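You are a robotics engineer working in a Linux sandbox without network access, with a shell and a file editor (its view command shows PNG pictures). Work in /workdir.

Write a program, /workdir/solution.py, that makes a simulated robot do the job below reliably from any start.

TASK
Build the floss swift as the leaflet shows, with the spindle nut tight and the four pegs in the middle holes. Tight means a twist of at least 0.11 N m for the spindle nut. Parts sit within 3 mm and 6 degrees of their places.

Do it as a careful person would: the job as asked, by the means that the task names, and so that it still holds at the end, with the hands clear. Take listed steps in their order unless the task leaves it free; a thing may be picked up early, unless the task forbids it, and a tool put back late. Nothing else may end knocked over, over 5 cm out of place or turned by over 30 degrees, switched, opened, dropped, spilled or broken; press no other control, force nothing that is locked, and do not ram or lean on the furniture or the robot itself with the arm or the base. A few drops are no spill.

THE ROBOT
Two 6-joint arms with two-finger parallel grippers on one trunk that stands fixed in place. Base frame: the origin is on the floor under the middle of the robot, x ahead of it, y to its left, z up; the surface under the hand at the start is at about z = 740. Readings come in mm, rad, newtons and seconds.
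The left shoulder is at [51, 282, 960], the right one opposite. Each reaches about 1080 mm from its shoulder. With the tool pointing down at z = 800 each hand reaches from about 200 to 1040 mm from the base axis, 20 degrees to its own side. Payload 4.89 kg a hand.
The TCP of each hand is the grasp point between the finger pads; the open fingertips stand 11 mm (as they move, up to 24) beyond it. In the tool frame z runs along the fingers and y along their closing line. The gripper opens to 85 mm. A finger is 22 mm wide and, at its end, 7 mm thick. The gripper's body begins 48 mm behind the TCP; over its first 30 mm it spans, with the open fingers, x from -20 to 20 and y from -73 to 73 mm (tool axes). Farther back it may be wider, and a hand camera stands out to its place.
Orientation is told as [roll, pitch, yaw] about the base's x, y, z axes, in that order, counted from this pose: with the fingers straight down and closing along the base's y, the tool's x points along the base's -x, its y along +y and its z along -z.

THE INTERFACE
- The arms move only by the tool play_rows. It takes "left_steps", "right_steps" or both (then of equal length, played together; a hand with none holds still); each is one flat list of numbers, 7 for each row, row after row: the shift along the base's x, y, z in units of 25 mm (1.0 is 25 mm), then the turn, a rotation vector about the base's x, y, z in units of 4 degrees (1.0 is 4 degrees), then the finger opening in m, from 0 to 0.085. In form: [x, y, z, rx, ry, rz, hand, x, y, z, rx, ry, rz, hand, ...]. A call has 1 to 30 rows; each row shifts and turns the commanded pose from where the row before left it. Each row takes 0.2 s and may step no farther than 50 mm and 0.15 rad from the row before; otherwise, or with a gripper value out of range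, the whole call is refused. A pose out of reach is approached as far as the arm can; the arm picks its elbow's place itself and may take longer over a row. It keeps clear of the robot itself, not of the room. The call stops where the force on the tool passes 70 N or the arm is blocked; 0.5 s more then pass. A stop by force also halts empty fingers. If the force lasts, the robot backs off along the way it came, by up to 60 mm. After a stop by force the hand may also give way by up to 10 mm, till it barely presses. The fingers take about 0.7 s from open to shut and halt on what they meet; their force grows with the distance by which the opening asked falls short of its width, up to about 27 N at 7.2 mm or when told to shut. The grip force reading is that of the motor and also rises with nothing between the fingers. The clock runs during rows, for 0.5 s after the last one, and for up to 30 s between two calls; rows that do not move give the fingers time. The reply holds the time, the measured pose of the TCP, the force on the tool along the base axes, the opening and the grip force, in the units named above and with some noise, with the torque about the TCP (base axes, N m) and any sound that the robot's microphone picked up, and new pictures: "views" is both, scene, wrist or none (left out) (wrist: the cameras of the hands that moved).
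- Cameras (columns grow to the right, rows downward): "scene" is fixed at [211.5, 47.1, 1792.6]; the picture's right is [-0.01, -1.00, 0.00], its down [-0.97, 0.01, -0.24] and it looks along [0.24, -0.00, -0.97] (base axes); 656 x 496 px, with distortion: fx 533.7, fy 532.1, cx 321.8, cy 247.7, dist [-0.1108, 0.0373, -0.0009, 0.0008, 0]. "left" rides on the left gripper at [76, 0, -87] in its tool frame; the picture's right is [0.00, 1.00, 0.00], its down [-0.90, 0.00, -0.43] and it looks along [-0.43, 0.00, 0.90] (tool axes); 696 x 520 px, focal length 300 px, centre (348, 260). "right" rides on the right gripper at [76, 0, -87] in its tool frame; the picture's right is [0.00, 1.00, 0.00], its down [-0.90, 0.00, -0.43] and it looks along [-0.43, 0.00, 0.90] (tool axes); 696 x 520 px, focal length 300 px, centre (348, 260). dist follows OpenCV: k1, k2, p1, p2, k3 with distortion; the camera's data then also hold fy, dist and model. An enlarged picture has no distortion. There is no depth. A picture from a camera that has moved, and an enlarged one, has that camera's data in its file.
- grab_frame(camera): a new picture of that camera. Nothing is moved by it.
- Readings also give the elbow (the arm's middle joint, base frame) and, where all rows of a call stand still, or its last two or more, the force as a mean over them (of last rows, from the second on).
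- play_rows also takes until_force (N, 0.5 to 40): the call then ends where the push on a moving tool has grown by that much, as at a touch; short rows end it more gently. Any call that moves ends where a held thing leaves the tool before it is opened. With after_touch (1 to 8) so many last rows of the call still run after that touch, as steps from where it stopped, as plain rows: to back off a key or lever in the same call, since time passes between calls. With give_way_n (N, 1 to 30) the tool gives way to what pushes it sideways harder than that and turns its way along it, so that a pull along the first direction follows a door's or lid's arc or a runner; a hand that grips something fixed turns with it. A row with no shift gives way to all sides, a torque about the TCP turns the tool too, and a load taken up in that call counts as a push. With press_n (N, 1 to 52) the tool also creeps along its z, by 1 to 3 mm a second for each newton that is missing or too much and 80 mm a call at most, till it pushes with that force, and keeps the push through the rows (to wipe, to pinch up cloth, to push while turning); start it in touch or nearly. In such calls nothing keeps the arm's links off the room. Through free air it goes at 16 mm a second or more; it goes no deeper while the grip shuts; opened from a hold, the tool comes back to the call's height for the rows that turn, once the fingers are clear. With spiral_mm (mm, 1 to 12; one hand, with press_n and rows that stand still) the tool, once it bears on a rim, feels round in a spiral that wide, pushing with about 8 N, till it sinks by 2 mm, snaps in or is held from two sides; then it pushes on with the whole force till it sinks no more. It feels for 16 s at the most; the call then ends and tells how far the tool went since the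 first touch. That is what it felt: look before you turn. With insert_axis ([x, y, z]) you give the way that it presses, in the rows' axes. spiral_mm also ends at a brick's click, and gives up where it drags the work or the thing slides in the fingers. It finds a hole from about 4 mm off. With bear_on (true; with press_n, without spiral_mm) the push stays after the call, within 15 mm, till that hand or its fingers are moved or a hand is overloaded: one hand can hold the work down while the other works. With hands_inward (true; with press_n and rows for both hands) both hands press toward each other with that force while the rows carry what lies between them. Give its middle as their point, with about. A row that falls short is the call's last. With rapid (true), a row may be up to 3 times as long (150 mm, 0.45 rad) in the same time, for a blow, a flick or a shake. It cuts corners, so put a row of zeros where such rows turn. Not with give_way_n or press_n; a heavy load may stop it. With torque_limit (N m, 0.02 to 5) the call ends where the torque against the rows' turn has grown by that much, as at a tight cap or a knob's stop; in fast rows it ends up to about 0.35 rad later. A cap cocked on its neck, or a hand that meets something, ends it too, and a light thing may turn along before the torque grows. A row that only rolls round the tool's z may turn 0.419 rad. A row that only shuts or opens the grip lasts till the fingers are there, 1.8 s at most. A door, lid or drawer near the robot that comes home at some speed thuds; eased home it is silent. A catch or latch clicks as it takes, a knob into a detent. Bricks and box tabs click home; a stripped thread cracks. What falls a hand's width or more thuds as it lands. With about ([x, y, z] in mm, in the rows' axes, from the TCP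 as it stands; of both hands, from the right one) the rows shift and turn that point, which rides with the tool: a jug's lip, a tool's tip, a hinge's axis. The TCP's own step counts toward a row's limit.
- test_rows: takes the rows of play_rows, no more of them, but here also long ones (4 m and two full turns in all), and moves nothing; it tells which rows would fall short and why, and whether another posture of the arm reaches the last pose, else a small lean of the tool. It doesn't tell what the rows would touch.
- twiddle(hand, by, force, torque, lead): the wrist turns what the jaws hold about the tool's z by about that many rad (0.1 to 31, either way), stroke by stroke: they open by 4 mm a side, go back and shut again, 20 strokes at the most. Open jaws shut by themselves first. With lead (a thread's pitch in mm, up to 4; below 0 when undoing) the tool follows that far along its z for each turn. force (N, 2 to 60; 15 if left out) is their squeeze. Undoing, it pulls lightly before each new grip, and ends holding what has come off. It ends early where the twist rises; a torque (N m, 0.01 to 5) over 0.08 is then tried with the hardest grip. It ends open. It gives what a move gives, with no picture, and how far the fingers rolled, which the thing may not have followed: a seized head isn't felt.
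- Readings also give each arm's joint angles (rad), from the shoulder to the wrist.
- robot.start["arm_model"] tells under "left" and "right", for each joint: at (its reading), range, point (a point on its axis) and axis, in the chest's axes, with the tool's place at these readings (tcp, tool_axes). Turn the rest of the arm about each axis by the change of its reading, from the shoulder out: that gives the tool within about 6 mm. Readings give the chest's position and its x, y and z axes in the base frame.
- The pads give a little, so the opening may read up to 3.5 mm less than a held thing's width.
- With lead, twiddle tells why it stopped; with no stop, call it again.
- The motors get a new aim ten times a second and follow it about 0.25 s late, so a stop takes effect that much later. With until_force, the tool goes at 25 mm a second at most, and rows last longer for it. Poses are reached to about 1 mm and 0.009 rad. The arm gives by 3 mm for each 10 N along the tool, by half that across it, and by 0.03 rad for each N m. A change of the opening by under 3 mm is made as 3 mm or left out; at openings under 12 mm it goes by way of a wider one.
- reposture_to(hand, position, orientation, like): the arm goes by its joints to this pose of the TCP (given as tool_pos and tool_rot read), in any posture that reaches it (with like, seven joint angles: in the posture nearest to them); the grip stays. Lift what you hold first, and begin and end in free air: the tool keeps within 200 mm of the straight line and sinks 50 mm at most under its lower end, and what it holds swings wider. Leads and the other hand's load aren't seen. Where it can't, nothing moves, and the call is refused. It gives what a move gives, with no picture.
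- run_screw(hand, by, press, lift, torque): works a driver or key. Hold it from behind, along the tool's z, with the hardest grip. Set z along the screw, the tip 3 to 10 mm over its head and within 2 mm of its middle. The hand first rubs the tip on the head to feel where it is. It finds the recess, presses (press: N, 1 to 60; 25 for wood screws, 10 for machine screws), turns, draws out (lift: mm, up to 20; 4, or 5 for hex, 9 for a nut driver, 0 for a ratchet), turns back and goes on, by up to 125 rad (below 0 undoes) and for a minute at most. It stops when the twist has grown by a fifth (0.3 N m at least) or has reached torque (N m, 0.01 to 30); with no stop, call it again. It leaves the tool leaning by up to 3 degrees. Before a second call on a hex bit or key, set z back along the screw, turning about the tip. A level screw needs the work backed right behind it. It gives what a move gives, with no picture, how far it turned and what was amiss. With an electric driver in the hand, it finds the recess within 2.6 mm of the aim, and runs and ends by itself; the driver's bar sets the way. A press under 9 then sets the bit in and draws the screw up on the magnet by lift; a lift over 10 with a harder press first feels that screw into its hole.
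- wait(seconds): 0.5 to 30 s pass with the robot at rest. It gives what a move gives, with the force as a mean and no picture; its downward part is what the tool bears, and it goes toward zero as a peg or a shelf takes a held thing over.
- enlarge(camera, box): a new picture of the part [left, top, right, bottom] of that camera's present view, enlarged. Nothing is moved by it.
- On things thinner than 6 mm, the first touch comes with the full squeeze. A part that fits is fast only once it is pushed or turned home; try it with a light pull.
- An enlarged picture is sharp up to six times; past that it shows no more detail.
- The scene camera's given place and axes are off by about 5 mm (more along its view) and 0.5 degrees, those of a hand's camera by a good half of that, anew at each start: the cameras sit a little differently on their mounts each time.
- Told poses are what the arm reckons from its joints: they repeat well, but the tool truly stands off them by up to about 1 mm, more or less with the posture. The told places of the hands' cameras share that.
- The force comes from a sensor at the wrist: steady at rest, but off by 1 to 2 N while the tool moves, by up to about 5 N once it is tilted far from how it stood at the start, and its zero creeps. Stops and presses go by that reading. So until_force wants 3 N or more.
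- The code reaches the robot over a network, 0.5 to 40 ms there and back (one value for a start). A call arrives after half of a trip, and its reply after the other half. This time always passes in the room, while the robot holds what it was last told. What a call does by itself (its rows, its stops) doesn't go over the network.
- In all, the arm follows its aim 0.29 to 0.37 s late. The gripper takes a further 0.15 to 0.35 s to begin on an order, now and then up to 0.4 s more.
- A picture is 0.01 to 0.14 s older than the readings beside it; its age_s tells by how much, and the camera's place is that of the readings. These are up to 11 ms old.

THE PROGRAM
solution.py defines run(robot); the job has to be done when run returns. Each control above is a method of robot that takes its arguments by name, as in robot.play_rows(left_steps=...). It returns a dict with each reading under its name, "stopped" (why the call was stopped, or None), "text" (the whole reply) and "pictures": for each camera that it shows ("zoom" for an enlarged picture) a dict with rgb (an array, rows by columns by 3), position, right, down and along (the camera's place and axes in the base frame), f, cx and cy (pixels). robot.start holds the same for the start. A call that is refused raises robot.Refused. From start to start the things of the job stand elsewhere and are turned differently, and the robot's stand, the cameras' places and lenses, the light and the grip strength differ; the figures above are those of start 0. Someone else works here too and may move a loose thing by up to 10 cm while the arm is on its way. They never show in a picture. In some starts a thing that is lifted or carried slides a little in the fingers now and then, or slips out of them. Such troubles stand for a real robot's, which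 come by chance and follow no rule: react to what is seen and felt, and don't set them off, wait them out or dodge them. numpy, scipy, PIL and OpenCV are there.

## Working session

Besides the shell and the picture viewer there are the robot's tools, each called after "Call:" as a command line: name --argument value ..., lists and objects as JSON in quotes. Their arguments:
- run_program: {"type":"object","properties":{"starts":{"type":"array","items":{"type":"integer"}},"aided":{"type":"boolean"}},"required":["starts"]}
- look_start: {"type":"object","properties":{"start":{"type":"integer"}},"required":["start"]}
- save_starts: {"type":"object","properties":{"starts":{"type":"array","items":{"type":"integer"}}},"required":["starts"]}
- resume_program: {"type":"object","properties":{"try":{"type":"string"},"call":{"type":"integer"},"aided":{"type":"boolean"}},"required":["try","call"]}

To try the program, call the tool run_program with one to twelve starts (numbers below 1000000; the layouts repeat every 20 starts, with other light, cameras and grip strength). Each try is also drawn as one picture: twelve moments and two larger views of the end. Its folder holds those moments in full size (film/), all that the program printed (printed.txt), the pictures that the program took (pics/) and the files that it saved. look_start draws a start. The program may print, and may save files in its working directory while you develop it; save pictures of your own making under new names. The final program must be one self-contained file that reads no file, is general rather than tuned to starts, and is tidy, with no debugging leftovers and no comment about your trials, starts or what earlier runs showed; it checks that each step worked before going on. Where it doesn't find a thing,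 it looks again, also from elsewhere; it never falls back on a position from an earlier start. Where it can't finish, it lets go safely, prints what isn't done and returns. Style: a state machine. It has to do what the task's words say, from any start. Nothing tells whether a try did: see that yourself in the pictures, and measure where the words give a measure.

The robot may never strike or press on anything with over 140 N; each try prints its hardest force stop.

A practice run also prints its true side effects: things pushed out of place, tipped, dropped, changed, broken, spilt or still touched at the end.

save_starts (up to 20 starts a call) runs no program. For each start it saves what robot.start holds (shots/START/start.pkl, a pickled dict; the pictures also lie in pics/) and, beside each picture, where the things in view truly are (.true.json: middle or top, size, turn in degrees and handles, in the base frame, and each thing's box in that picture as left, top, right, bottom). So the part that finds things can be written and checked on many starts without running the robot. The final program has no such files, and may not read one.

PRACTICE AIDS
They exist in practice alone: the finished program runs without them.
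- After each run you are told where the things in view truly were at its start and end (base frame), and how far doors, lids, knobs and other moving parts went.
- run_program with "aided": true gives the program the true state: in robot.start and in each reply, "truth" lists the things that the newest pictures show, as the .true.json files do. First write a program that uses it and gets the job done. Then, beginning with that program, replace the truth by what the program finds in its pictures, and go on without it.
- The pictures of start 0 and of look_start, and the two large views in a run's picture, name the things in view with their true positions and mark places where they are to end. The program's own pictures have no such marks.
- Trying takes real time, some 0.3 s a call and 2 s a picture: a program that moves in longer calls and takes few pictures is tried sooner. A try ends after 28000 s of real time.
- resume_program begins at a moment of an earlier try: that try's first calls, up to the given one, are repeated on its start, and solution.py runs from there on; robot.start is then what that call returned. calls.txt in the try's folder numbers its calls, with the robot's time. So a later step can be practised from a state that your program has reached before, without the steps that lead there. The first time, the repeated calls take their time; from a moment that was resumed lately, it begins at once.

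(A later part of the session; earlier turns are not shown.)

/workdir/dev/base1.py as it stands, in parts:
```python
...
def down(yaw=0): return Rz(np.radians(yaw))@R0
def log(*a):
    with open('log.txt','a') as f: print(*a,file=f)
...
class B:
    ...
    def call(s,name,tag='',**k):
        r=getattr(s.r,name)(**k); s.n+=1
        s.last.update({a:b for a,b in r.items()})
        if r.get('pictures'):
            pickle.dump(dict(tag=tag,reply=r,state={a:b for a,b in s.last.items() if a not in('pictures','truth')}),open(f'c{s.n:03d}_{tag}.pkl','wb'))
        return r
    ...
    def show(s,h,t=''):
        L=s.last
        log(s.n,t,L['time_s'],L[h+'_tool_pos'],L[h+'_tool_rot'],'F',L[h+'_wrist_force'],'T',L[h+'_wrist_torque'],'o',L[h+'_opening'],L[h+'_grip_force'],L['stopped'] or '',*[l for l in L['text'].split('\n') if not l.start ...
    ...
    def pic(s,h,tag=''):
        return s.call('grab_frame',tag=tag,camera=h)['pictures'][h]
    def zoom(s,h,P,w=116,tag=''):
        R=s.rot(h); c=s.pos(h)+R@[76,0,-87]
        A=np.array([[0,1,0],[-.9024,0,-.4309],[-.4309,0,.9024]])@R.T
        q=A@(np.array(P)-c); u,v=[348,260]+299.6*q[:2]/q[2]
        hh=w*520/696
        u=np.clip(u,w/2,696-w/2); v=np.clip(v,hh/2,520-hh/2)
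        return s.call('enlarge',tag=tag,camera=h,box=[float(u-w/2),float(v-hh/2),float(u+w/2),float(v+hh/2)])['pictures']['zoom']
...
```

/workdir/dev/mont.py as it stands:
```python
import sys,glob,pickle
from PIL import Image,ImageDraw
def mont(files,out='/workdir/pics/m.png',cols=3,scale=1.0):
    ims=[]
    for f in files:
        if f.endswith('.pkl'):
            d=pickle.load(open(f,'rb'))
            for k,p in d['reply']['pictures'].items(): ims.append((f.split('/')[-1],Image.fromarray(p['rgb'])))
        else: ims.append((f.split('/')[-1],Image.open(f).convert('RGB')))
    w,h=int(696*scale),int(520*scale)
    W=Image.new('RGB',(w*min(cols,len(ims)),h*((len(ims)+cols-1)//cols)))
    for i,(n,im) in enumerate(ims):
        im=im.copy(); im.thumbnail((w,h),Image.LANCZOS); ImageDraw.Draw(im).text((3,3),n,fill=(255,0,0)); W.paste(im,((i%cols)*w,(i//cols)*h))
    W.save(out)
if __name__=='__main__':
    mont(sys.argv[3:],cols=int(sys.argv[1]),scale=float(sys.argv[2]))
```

View /workdir/pics/m.png

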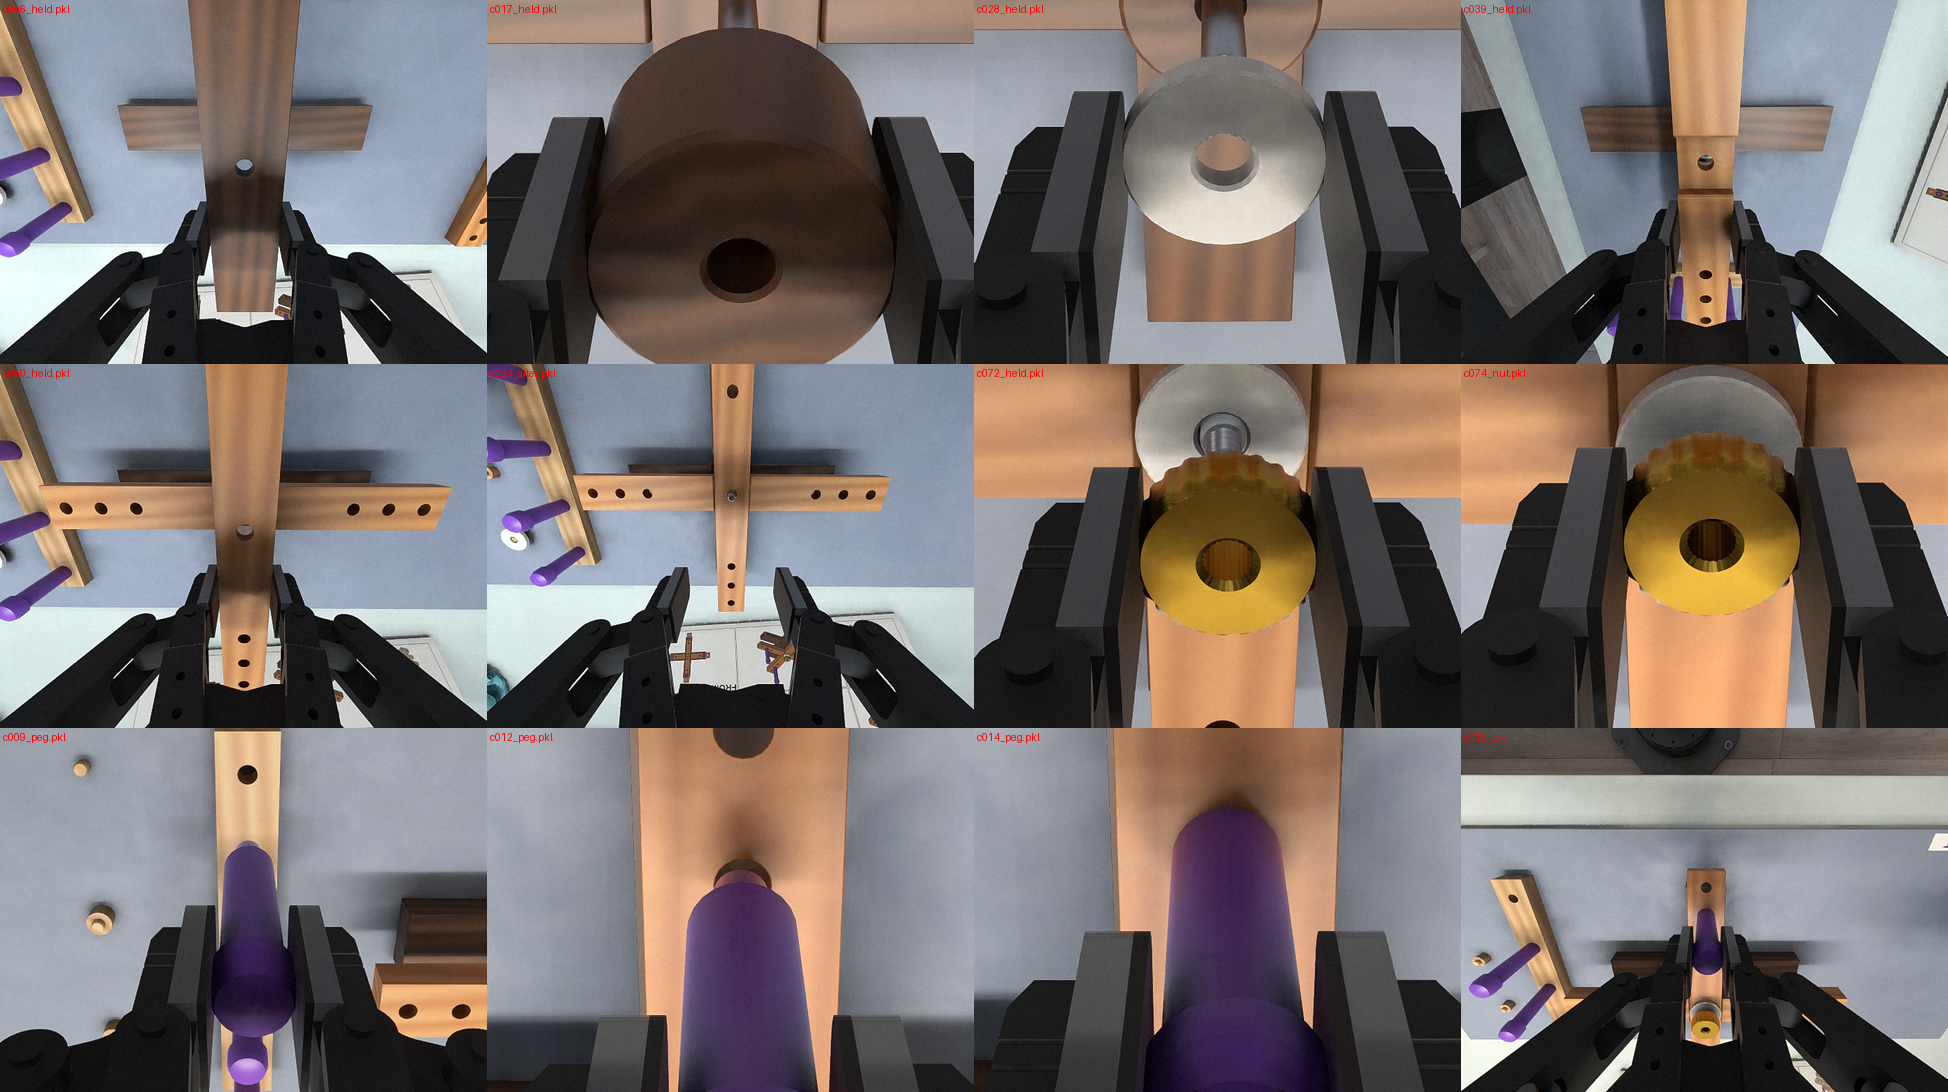

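```bash
cd /workdir; df -h /workdir | tail -1; head -8 runs/006_start0/calls.txt | cut -c1-300; ls runs/006_start0/pics | head -6; cat > dev/t0.py <<'E'
import pickle,glob,numpy as np
from scipy.spatial.transform import Rotation as Rot
np.set_printoptions(precision=3,suppress=True,linewidth=200)
R0=np.diag([-1.,1,-1])
for d in ('003_start0','006_start9'):
  for f in sorted(glob.glob(f'runs/{d}/c*.pkl')):
    D=pickle.load(open(f,'rb')); s=D['state']
    for k,p in D['reply']['pictures'].items():
        best=None
        for h in('left','right'):
            R=Rot.from_euler('xyz',s[h+'_tool_rot']).as_matrix()@R0
            c=R.T@(np.array(p['position'])-s[h+'_tool_pos'])
            if np.linalg.norm(c)<130:
                A=R.T@np.c_[p['right'],p['down'],p['along']]
                print(f[-18:],k,h,c,A[:,0],A[:,2],p['f'],p['cx'],p['cy'],p.get('age_s'),np.round(s[h+'_tool_rot'],3),s[h+'_opening'],np.round(s[h+'_tool_pos']))
print(p.keys(), p['position'],p['along'])
E
python3 dev/t0.py
```

```text
/dev/vda        252G  1.8G   80G   3% /
1 1.9 s play_rows
2 3.0 s play_rows
3 5.2 s play_rows
4 7.2 s play_rows
5 9.9 s play_rows
6 9.9 s grab_frame
7 14.8 s play_rows
8 16.2 s play_rows
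000_left.json
000_left.png
000_right.json
000_right.png
000_scene.json
000_scene.png
art0/c002_bars.pkl left left [ 76.174  -0.694 -86.446] [-0.     1.    -0.002] [-0.432  0.001  0.902] 299.6 348.0 260.0 0.022 [-0.004  0.002  0.002] 85.3 [520. 331. 930.]
rt0/c004_cross.pkl left left [ 76.074  -0.448 -86.648] [-0.001  1.    -0.   ] [-0.432 -0.     0.902] 299.6 348.0 260.0 0.024 [0.    0.002 0.002] 85.3 [531. 294. 810.]
c005_crosshole.pkl zoom left [ 75.974  -0.448 -86.448] [-0.001  1.     0.   ] [-0.432 -0.     0.902] 1796.8 339.0 524.2 0.021 [0.    0.002 0.002] 85.3 [531. 294. 810.]
tart0/c007_arm.pkl left left [ 75.925  -0.494 -86.553] [ 0.     1.    -0.001] [-0.43   0.001  0.903] 299.6 348.0 260.0 0.046 [ 0.001 -0.002 -0.005] 85.3 [540. 365. 810.]
0/c008_armhole.pkl zoom left [ 76.025  -0.494 -86.553] [ 0.     1.    -0.001] [-0.429  0.001  0.903] 1042.5 352.5 443.0 0.022 [ 0.001 -0.002 -0.005] 85.3 [540. 365. 810.]
/c010_armholes.pkl zoom left [ 76.202  -0.5   -86.803] [ 0.     1.    -0.001] [-0.431  0.001  0.902] 868.3 347.4 429.6 0.024 [0.004 0.    0.002] 85.3 [640. 365. 809.]
start0/c013_sp.pkl left left [ 76.149  -0.594 -86.395] [ 0.001  1.    -0.   ] [-0.432  0.     0.902] 299.6 348.0 260.0 0.04 [-0.002  0.004  0.005] 85.3 [559. 100. 900.]
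rt0/c014_sptop.pkl zoom left [ 76.149  -0.494 -86.395] [0.001 1.    0.   ] [-0.432  0.     0.902] 1796.8 339.0 884.1 0.027 [-0.002  0.004  0.005] 85.3 [559. 100. 900.]
rt0/c015_notch.pkl zoom left [ 76.148  -0.394 -86.395] [0.001 1.    0.   ] [-0.432  0.     0.902] 1042.5 343.8 663.3 0.047 [-0.002  0.004  0.005] 85.3 [559. 100. 900.]
start0/c017_sp.pkl left left [ 76.1    -0.374 -86.499] [-0.     1.    -0.001] [-0.43   0.001  0.903] 299.6 348.0 260.0 0.048 [-0.004  0.    -0.003] 85.3 [501. 100. 880.]
rt0/c018_sptop.pkl zoom left [ 76.1    -0.375 -86.599] [-0.     1.    -0.001] [-0.43   0.001  0.903] 1797.5 344.4 137.0 0.035 [-0.004  0.    -0.003] 85.3 [501. 100. 880.]
start0/c020_sp.pkl left left [ 76.094  -0.521 -86.538] [-0.     1.    -0.001] [-0.43   0.001  0.903] 299.6 348.0 260.0 0.037 [ 0.005 -0.007 -0.002] 85.3 [440. 100. 850.]
t0/c021_spside.pkl zoom left [ 76.194  -0.521 -86.539] [-0.     1.    -0.001] [-0.43   0.001  0.903] 1797.5 352.8 -547.0 0.047 [ 0.005 -0.007 -0.002] 85.3 [440. 100. 850.]
rt0/c024_small.pkl right right [ 76.127   0.3   -86.652] [-0.  1.  0.] [-0.431 -0.001  0.902] 299.6 348.0 260.0 0.039 [ 0.    -0.002  0.   ] 85.3 [ 469. -200.  919.]
t0/c026_washer.pkl right right [ 76.      0.127 -86.6  ] [ 0.     1.    -0.001] [-0.431  0.001  0.902] 299.6 348.0 260.0 0.02 [-0.002  0.     0.   ] 45.4 [ 491. -174.  830.]
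t0/c027_washer.pkl zoom right [ 76.1     0.127 -86.5  ] [ 0.     1.    -0.001] [-0.432  0.001  0.902] 1796.8 351.6 257.9 0.05 [-0.002  0.     0.   ] 45.4 [ 491. -174.  830.]
tart0/c028_hub.pkl zoom right [ 76.1     0.127 -86.5  ] [ 0.     1.    -0.001] [-0.432  0.001  0.902] 1489.3 1087.2 -122.3 0.037 [-0.002  0.     0.   ] 45.4 [ 491. -174.  830.]
tart0/c029_peg.pkl zoom right [ 76.2     0.127 -86.4  ] [ 0.     1.    -0.001] [-0.432  0.001  0.902] 868.8 -103.2 -18.5 0.034 [-0.002  0.     0.   ] 45.4 [ 491. -174.  830.]
tart0/c030_nut.pkl zoom right [ 76.2     0.127 -86.4  ] [ 0.     1.    -0.001] [-0.432  0.001  0.902] 1796.8 -111.4 1476.6 0.021 [-0.002  0.     0.   ] 45.4 [ 491. -174.  830.]
t0/c033_fing85.pkl zoom right [ 75.8    -0.027 -86.5  ] [-0.  1. -0.] [-0.43  -0.     0.903] 631.7 348.0 119.4 0.039 [0.002 0.    0.   ] 85.3 [ 490. -175.  901.]
t0/c035_fing60.pkl zoom right [ 75.8    -0.027 -86.5  ] [ 0.  1. -0.] [-0.43  -0.     0.903] 631.7 348.0 119.4 0.042 [0.002 0.    0.   ] 60.5 [ 490. -175.  901.]
t0/c037_fing40.pkl zoom right [ 75.8    -0.027 -86.5  ] [-0.  1. -0.] [-0.43  -0.     0.903] 631.7 348.0 119.4 0.045 [0.002 0.    0.   ] 40.3 [ 490. -175.  901.]
t0/c039_fing30.pkl zoom right [ 75.8    -0.027 -86.5  ] [ 0.  1. -0.] [-0.43   0.     0.903] 631.7 348.0 119.4 0.048 [0.002 0.    0.   ] 29.9 [ 490. -175.  901.]
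t0/c041_fing16.pkl zoom right [ 75.8    -0.027 -86.5  ] [-0.  1. -0.] [-0.43   0.     0.903] 631.7 348.0 119.4 0.041 [0.002 0.    0.   ] 15.8 [ 490. -175.  901.]
rt0/c043_fing0.pkl zoom right [ 75.8    -0.027 -86.5  ] [-0.  1. -0.] [-0.43  -0.     0.903] 631.7 348.0 119.4 0.034 [0.002 0.    0.   ] 0.0 [ 490. -175.  901.]
art9/c006_held.pkl left left [ 76.972   0.307 -86.446] [0.001 1.    0.001] [-0.431 -0.     0.902] 299.6 348.0 260.0 0.024 [0.    0.002 0.004] 40.1 [486.  50. 870.]
rt9/c010_after.pkl left left [ 76.773   0.133 -86.847] [ 0.002  1.    -0.001] [-0.431  0.001  0.902] 299.6 348.0 260.0 0.038 [-0.002  0.002  0.004] 62.3 [486.  50. 864.]
art9/c017_held.pkl zoom right [ 76.601  -0.274 -86.601] [ 0.001  1.    -0.001] [-0.431  0.001  0.903] 1303.2 357.1 62.3 0.055 [0.002 0.    0.002] 40.1 [450.  51. 875.]
rt9/c021_after.pkl right right [ 76.9    -0.455 -86.203] [0.003 1.    0.001] [-0.431  0.     0.902] 299.6 348.0 260.0 0.052 [0.004 0.    0.   ] 56.0 [450.  50. 900.]
art9/c028_held.pkl zoom right [ 76.3    -0.193 -86.4  ] [ 0.001  1.    -0.001] [-0.43   0.001  0.903] 1302.5 342.3 21.7 0.051 [-0.004  0.     0.002] 30.0 [449.  50. 869.]
rt9/c032_after.pkl right right [ 76.5    -0.393 -86.399] [ 0.001  1.    -0.001] [-0.431  0.001  0.902] 299.6 348.0 260.0 0.055 [-0.004  0.     0.002] 46.0 [450.  49. 900.]
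art9/c039_held.pkl left left [ 76.523  -0.853 -86.553] [ 0.003  1.    -0.001] [-0.43   0.002  0.903] 299.6 348.0 260.0 0.03 [ 0.    -0.002 -1.578] 30.0 [450.  14. 871.]
rt9/c043_after.pkl left left [ 76.724  -0.627 -86.455] [ 0.002  1.    -0.   ] [-0.43   0.001  0.903] 299.6 348.0 260.0 0.034 [ 0.002 -0.002 -1.576] 52.4 [450.  15. 919.]
art9/c050_held.pkl left left [ 76.526   0.307 -86.953] [ 0.002  1.    -0.001] [-0.43   0.002  0.903] 299.6 348.0 260.0 0.039 [ 0.003 -0.002 -0.002] 30.0 [485.  50. 871.]
rt9/c054_after.pkl left left [ 76.641   0.305 -86.43 ] [ 0.002  1.    -0.   ] [-0.43   0.001  0.903] 299.6 348.0 260.0 0.044 [ 0.003 -0.003 -0.002] 52.4 [486.  50. 933.]
art9/c061_held.pkl zoom right [ 76.701  -0.593 -86.598] [ 0.001  1.    -0.001] [-0.43   0.001  0.903] 1303.2 344.1 23.1 0.034 [-0.004  0.     0.002] 30.0 [449.  50. 869.]
rt9/c065_after.pkl right right [ 76.701  -0.592 -86.398] [ 0.001  1.    -0.001] [-0.431  0.002  0.902] 299.6 348.0 260.0 0.029 [-0.004  0.     0.002] 46.0 [450.  50. 900.]
art9/c072_held.pkl zoom right [ 76.76  -0.1  -86.57] [0.002 1.    0.001] [-0.431  0.001  0.903] 1302.5 338.0 46.5 0.047 [0.    0.003 0.   ] 25.3 [451.  49. 871.]
tart9/c074_nut.pkl zoom right [ 76.463  -0.048 -87.371] [0.002 1.    0.001] [-0.431  0.     0.902] 1303.2 338.9 24.9 0.036 [0.    0.003 0.002] 25.3 [450.  49. 858.]
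dict_keys(['position', 'right', 'down', 'along', 'f', 'cx', 'cy', 'age_s', 'rgb']) [374.2  48.9 945.7] [ 0.428  0.001 -0.904]
```

```bash
cd /workdir; cat dev/e7.py dev/e8.py dev/e9.py | cut -c1-260; cd runs/003_start0; python3 ../../dev/mont.py 3 0.9 c033_fing85.pkl c037_fing40.pkl c043_fing0.pkl c026_washer.pkl ../012_start0/c009_peg.pkl ../012_start0/c019_after.pkl
```

```text
def run(robot):
    b=B(robot); L,h='left','right'
    S=np.array([500,99.2])
    N=('spindle nut','spindle foot')
    def roll(by,n,lead=1,hold=0,dz=0,**k):
        row=[0,0,(dz-lead*by/(2*np.pi))/25/n,0,0,-np.degrees(by)/4/n,b.grip[h]]
        r=b.call('play_rows',right_steps=[float(x) for x in row*n+[0,0,0,0,0,0,b.grip[h]]*hold],**k); b.show(h,'roll %.2f'%by); return r
    b.grip[h]=0
    b.move(h,d=[0,0,1.2])
    b.move(h,grip=36,tag='open')
    roll(-4.8,12,lead=0)
    b.move(h,grip=0,tag='close')
    b.move(h,d=[0,0,-3.5],hold=2,tag='push')
    roll(2.0,6,hold=2,torque_limit=0.15); b.pic(h); b.tell(*N)
    for i in range(14):
        r=roll(0.2,2,hold=2); 
        if i%2==1: b.pic(h); b.tell(*N)
def run(robot):
    b=B(robot); L,h='left','right'
    N=('spindle nut','spindle foot')
    def roll(by,n,lead=1,hold=0,dz=0,**k):
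        row=[0,0,(dz-lead*by/(2*np.pi))/25/n,0,0,-np.degrees(by)/4/n,b.grip[h]]
        r=b.call('play_rows',right_steps=[float(x) for x in row*n+[0,0,0,0,0,0,b.grip[h]]*hold],**k); b.show(h,'roll %.2f'%by); return r
    b.grip[h]=0
    b.move(h,d=[0,0,1.2])
    b.move(h,grip=36,tag='open')
    roll(-4.0,10,lead=0)
    b.move(h,grip=0,tag='close')
    b.move(h,d=[0,0,-8],hold=2,tag='push')
    roll(1.4,4,hold=1); b.pic(h); b.tell(*N)
    for i in range(22):
        r=roll(0.07,1,hold=1); 
        if i%2==1: b.pic(h); b.tell(*N)
def run(robot):
    b=B(robot); L,Rr='left','right'
    S=np.array([500,99.3])
    b.move(Rr,grip=40); b.move(Rr,d=[0,0,50]); b.move(Rr,R=down(0)); b.zoom(Rr,[S[0],S[1],835],160,tag='nut')
    for x,t,e in ((405,[-100,0],[0,0]),(465,[0,-100],[0,1.2]),(525,[100,0],[0,1.5]),(585,[0,100],[0,-2])):
        b.move(Rr,[x,-95,900],down(0),grip=36)
        b.move(Rr,[x,-95,830]); b.move(Rr,grip=0,tag='close')
        b.move(Rr,[x,-95,830+100],step=20,tag='lift'); b.zoom(Rr,[x,-95,885],260,tag='peg')
        P=S+t+e
        b.move(Rr,[P[0],P[1],930],step=25,tag='over')
        b.move(Rr,[P[0],P[1],830+818-751+4],step=20,tag='over'); b.zoom(Rr,[P[0],P[1],825],116,tag='peg')
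        b.move(Rr,d=[0,0,-24],step=3,until_force=5,tag='down'); b.zoom(Rr,[P[0],P[1],825],116,tag='peg');b.tell('swift peg','swift arm')
        if b.pos(Rr)[2]>890:
            b.move(Rr,hold=4,press_n=8,spiral_mm=3,tag='spiral');b.zoom(Rr,[P[0],P[1],825],116,tag='peg');b.tell('swift peg','swift arm')
        b.move(Rr,d=[0,0,-10],step=3,until_force=8,tag='down2'); b.pic(Rr);b.tell('swift peg','swift arm')
        b.move(Rr,grip=36,tag='open'); b.move(Rr,d=[0,0,50]); b.pic(Rr,'after');b.tell('swift peg','swift arm')
```

View /workdir/pics/m.png

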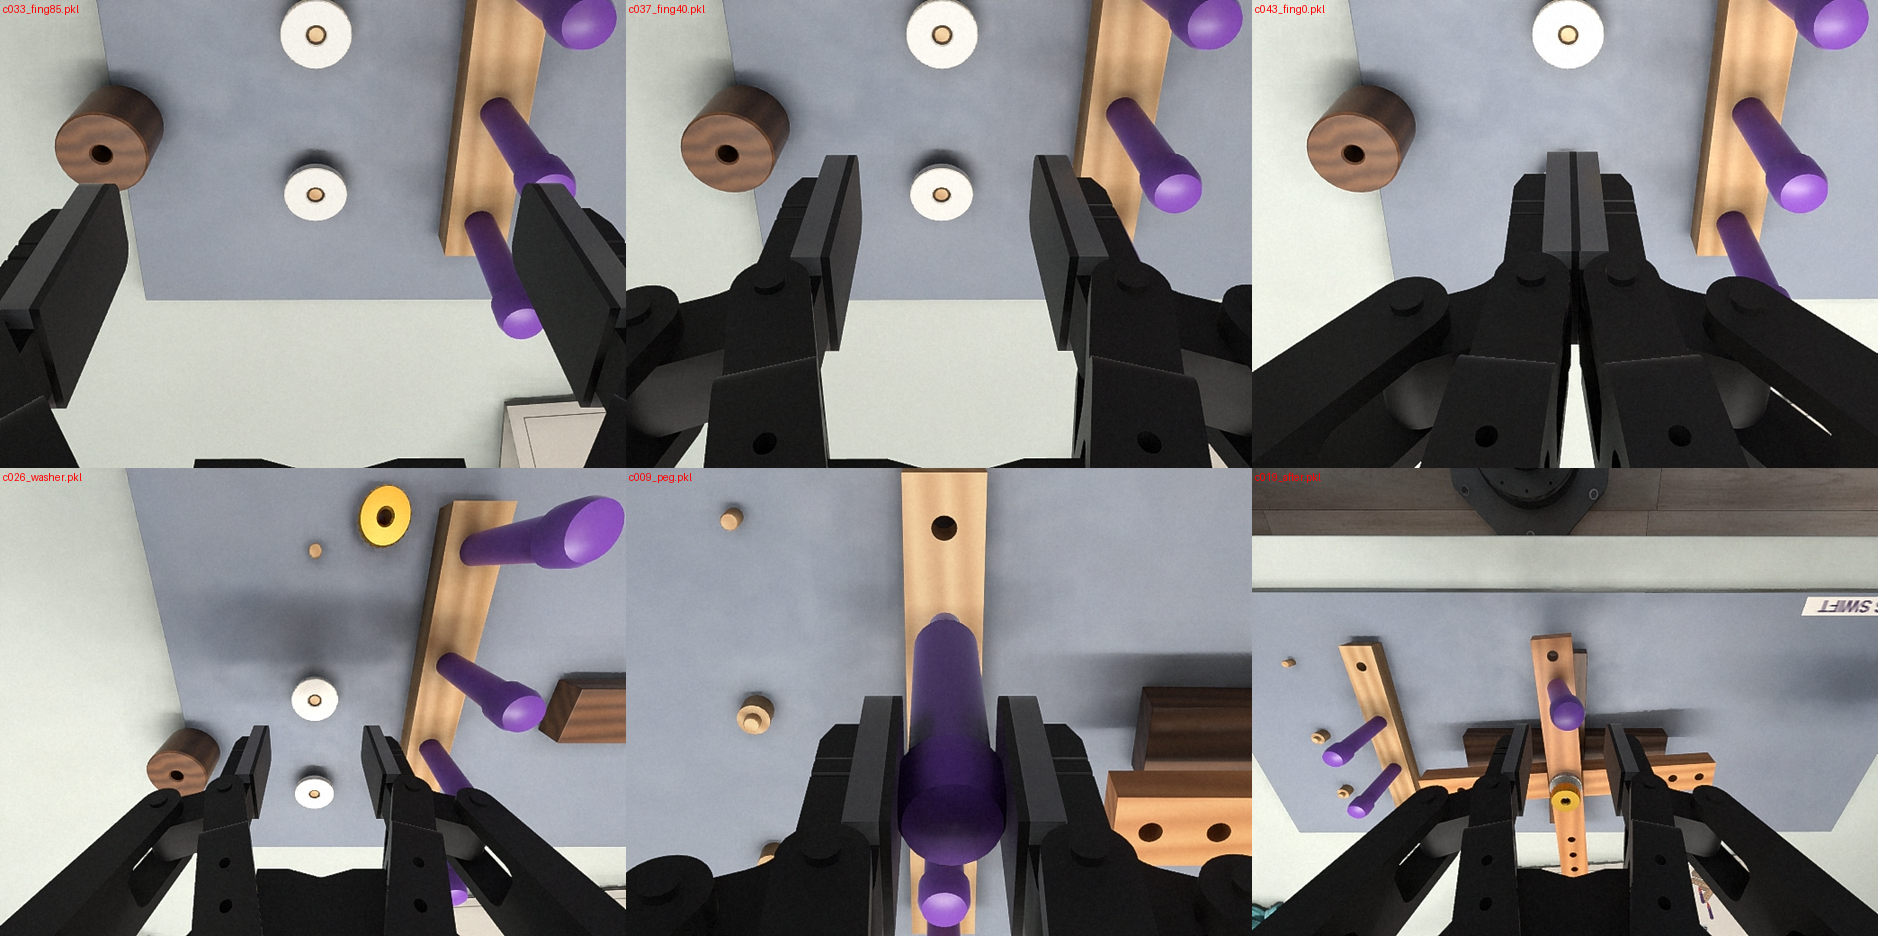

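```bash
cd /workdir; cat > dev/e10.py <<'E'
def both(b,pl,pr,Rl=None,Rr=None,gl=None,gr=None):
    k={}; D={}
    for h,p,R,g in(('left',pl,Rl,gl),('right',pr,Rr,gr)):
        if g is not None: b.grip[h]=g/1000
        D[h]=(np.array(p,float)-b.cp[h],np.zeros(3) if R is None else Rot.from_matrix(R@b.cR[h].T).as_rotvec())
    n=max(1,*[int(np.ceil(max(np.linalg.norm(d)/40,np.linalg.norm(w)/.14))) for d,w in D.values()])
    for h,(d,w) in D.items():
        k[h+'_steps']=[float(x) for x in list(np.r_[d/25/n,np.degrees(w)/4/n,b.grip[h]])*n+[0,0,0,0,0,0,b.grip[h]]*3]
        b.cp[h]=b.cp[h]+d; b.cR[h]=Rot.from_rotvec(w).as_matrix()@b.cR[h]
    b.call('play_rows',**k); b.show('left'); b.show('right')
def run(robot):
    b=B(robot); L,R='left','right'
    T={}
    def note():
        for t in b.last.get('truth',[]):
            l=T.setdefault(t['name'],[])
            if not any(np.linalg.norm(np.array(t['centre'])-o['centre'])<5 for o in l): l.append(t)
    note()
    both(b,[*b.cp[L][:2],1100],[*b.cp[R][:2],1100])
    both(b,[500,220,1090],[500,-180,1090],down(0),down(0))
    b.pic(L,'locateL'); note(); b.pic(R,'locateR'); note()
    X,Y=T['spindle foot'][0]['centre'][:2]
    both(b,[X+20,Y+220,1000],[X+20,Y-220,1000])
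    b.pic(L,'surveyL'); note(); b.pic(R,'surveyR'); note()
    for h in(L,R): b.call('enlarge',tag='fingers'+h[0].upper(),camera=h,box=[174,240,522,500])
    pickle.dump(T,open('truth.pkl','wb'))
    c=lambda n,i=0: np.array(T[n][i]['centre'],float)
    both(b,c('cross foot')+[36,0,60],[*c('wooden hub')[:2],880],gl=62,gr=56)
    b.pic(L,'cross'); b.zoom(R,c('wooden hub'),232,'hub')
    both(b,c('swift arm',0)+[36,0,60],[*c('spindle nut')[:2],880],gl=52,gr=42)
    b.pic(L,'armA'); b.zoom(R,c('spindle nut'),232,'nut')
    both(b,c('swift arm',1)+[36,0,60],[*c('nylon washer')[:2],840],gr=46)
    b.pic(L,'armB'); b.zoom(R,c('nylon washer'),232,'washer')
    both(b,[X+20,Y+260,950],[*c('nylon washer')[:2],880])
    both(b,[X+20,Y+260,950],[*c('swift peg',1)[:2],880],gr=36)
    b.zoom(R,c('swift peg',1),280,'peg')
    both(b,[X+20,Y+300,950],[X-25,Y,872],gr=30)
    b.zoom(R,[X,Y,815],280,'spindle'); b.pic(R,'spindlefull')
    r=b.call('test_rows',right_steps=[1,0,0,0,0,0,.03,30,0,0,0,0,0,.03]); log(r)
    r=b.call('test_rows',right_steps=[1,0,0,0,0,0,.03]); log(r)
E
cat dev/base1.py dev/e10.py > solution.py
```

```text
(no output)
```

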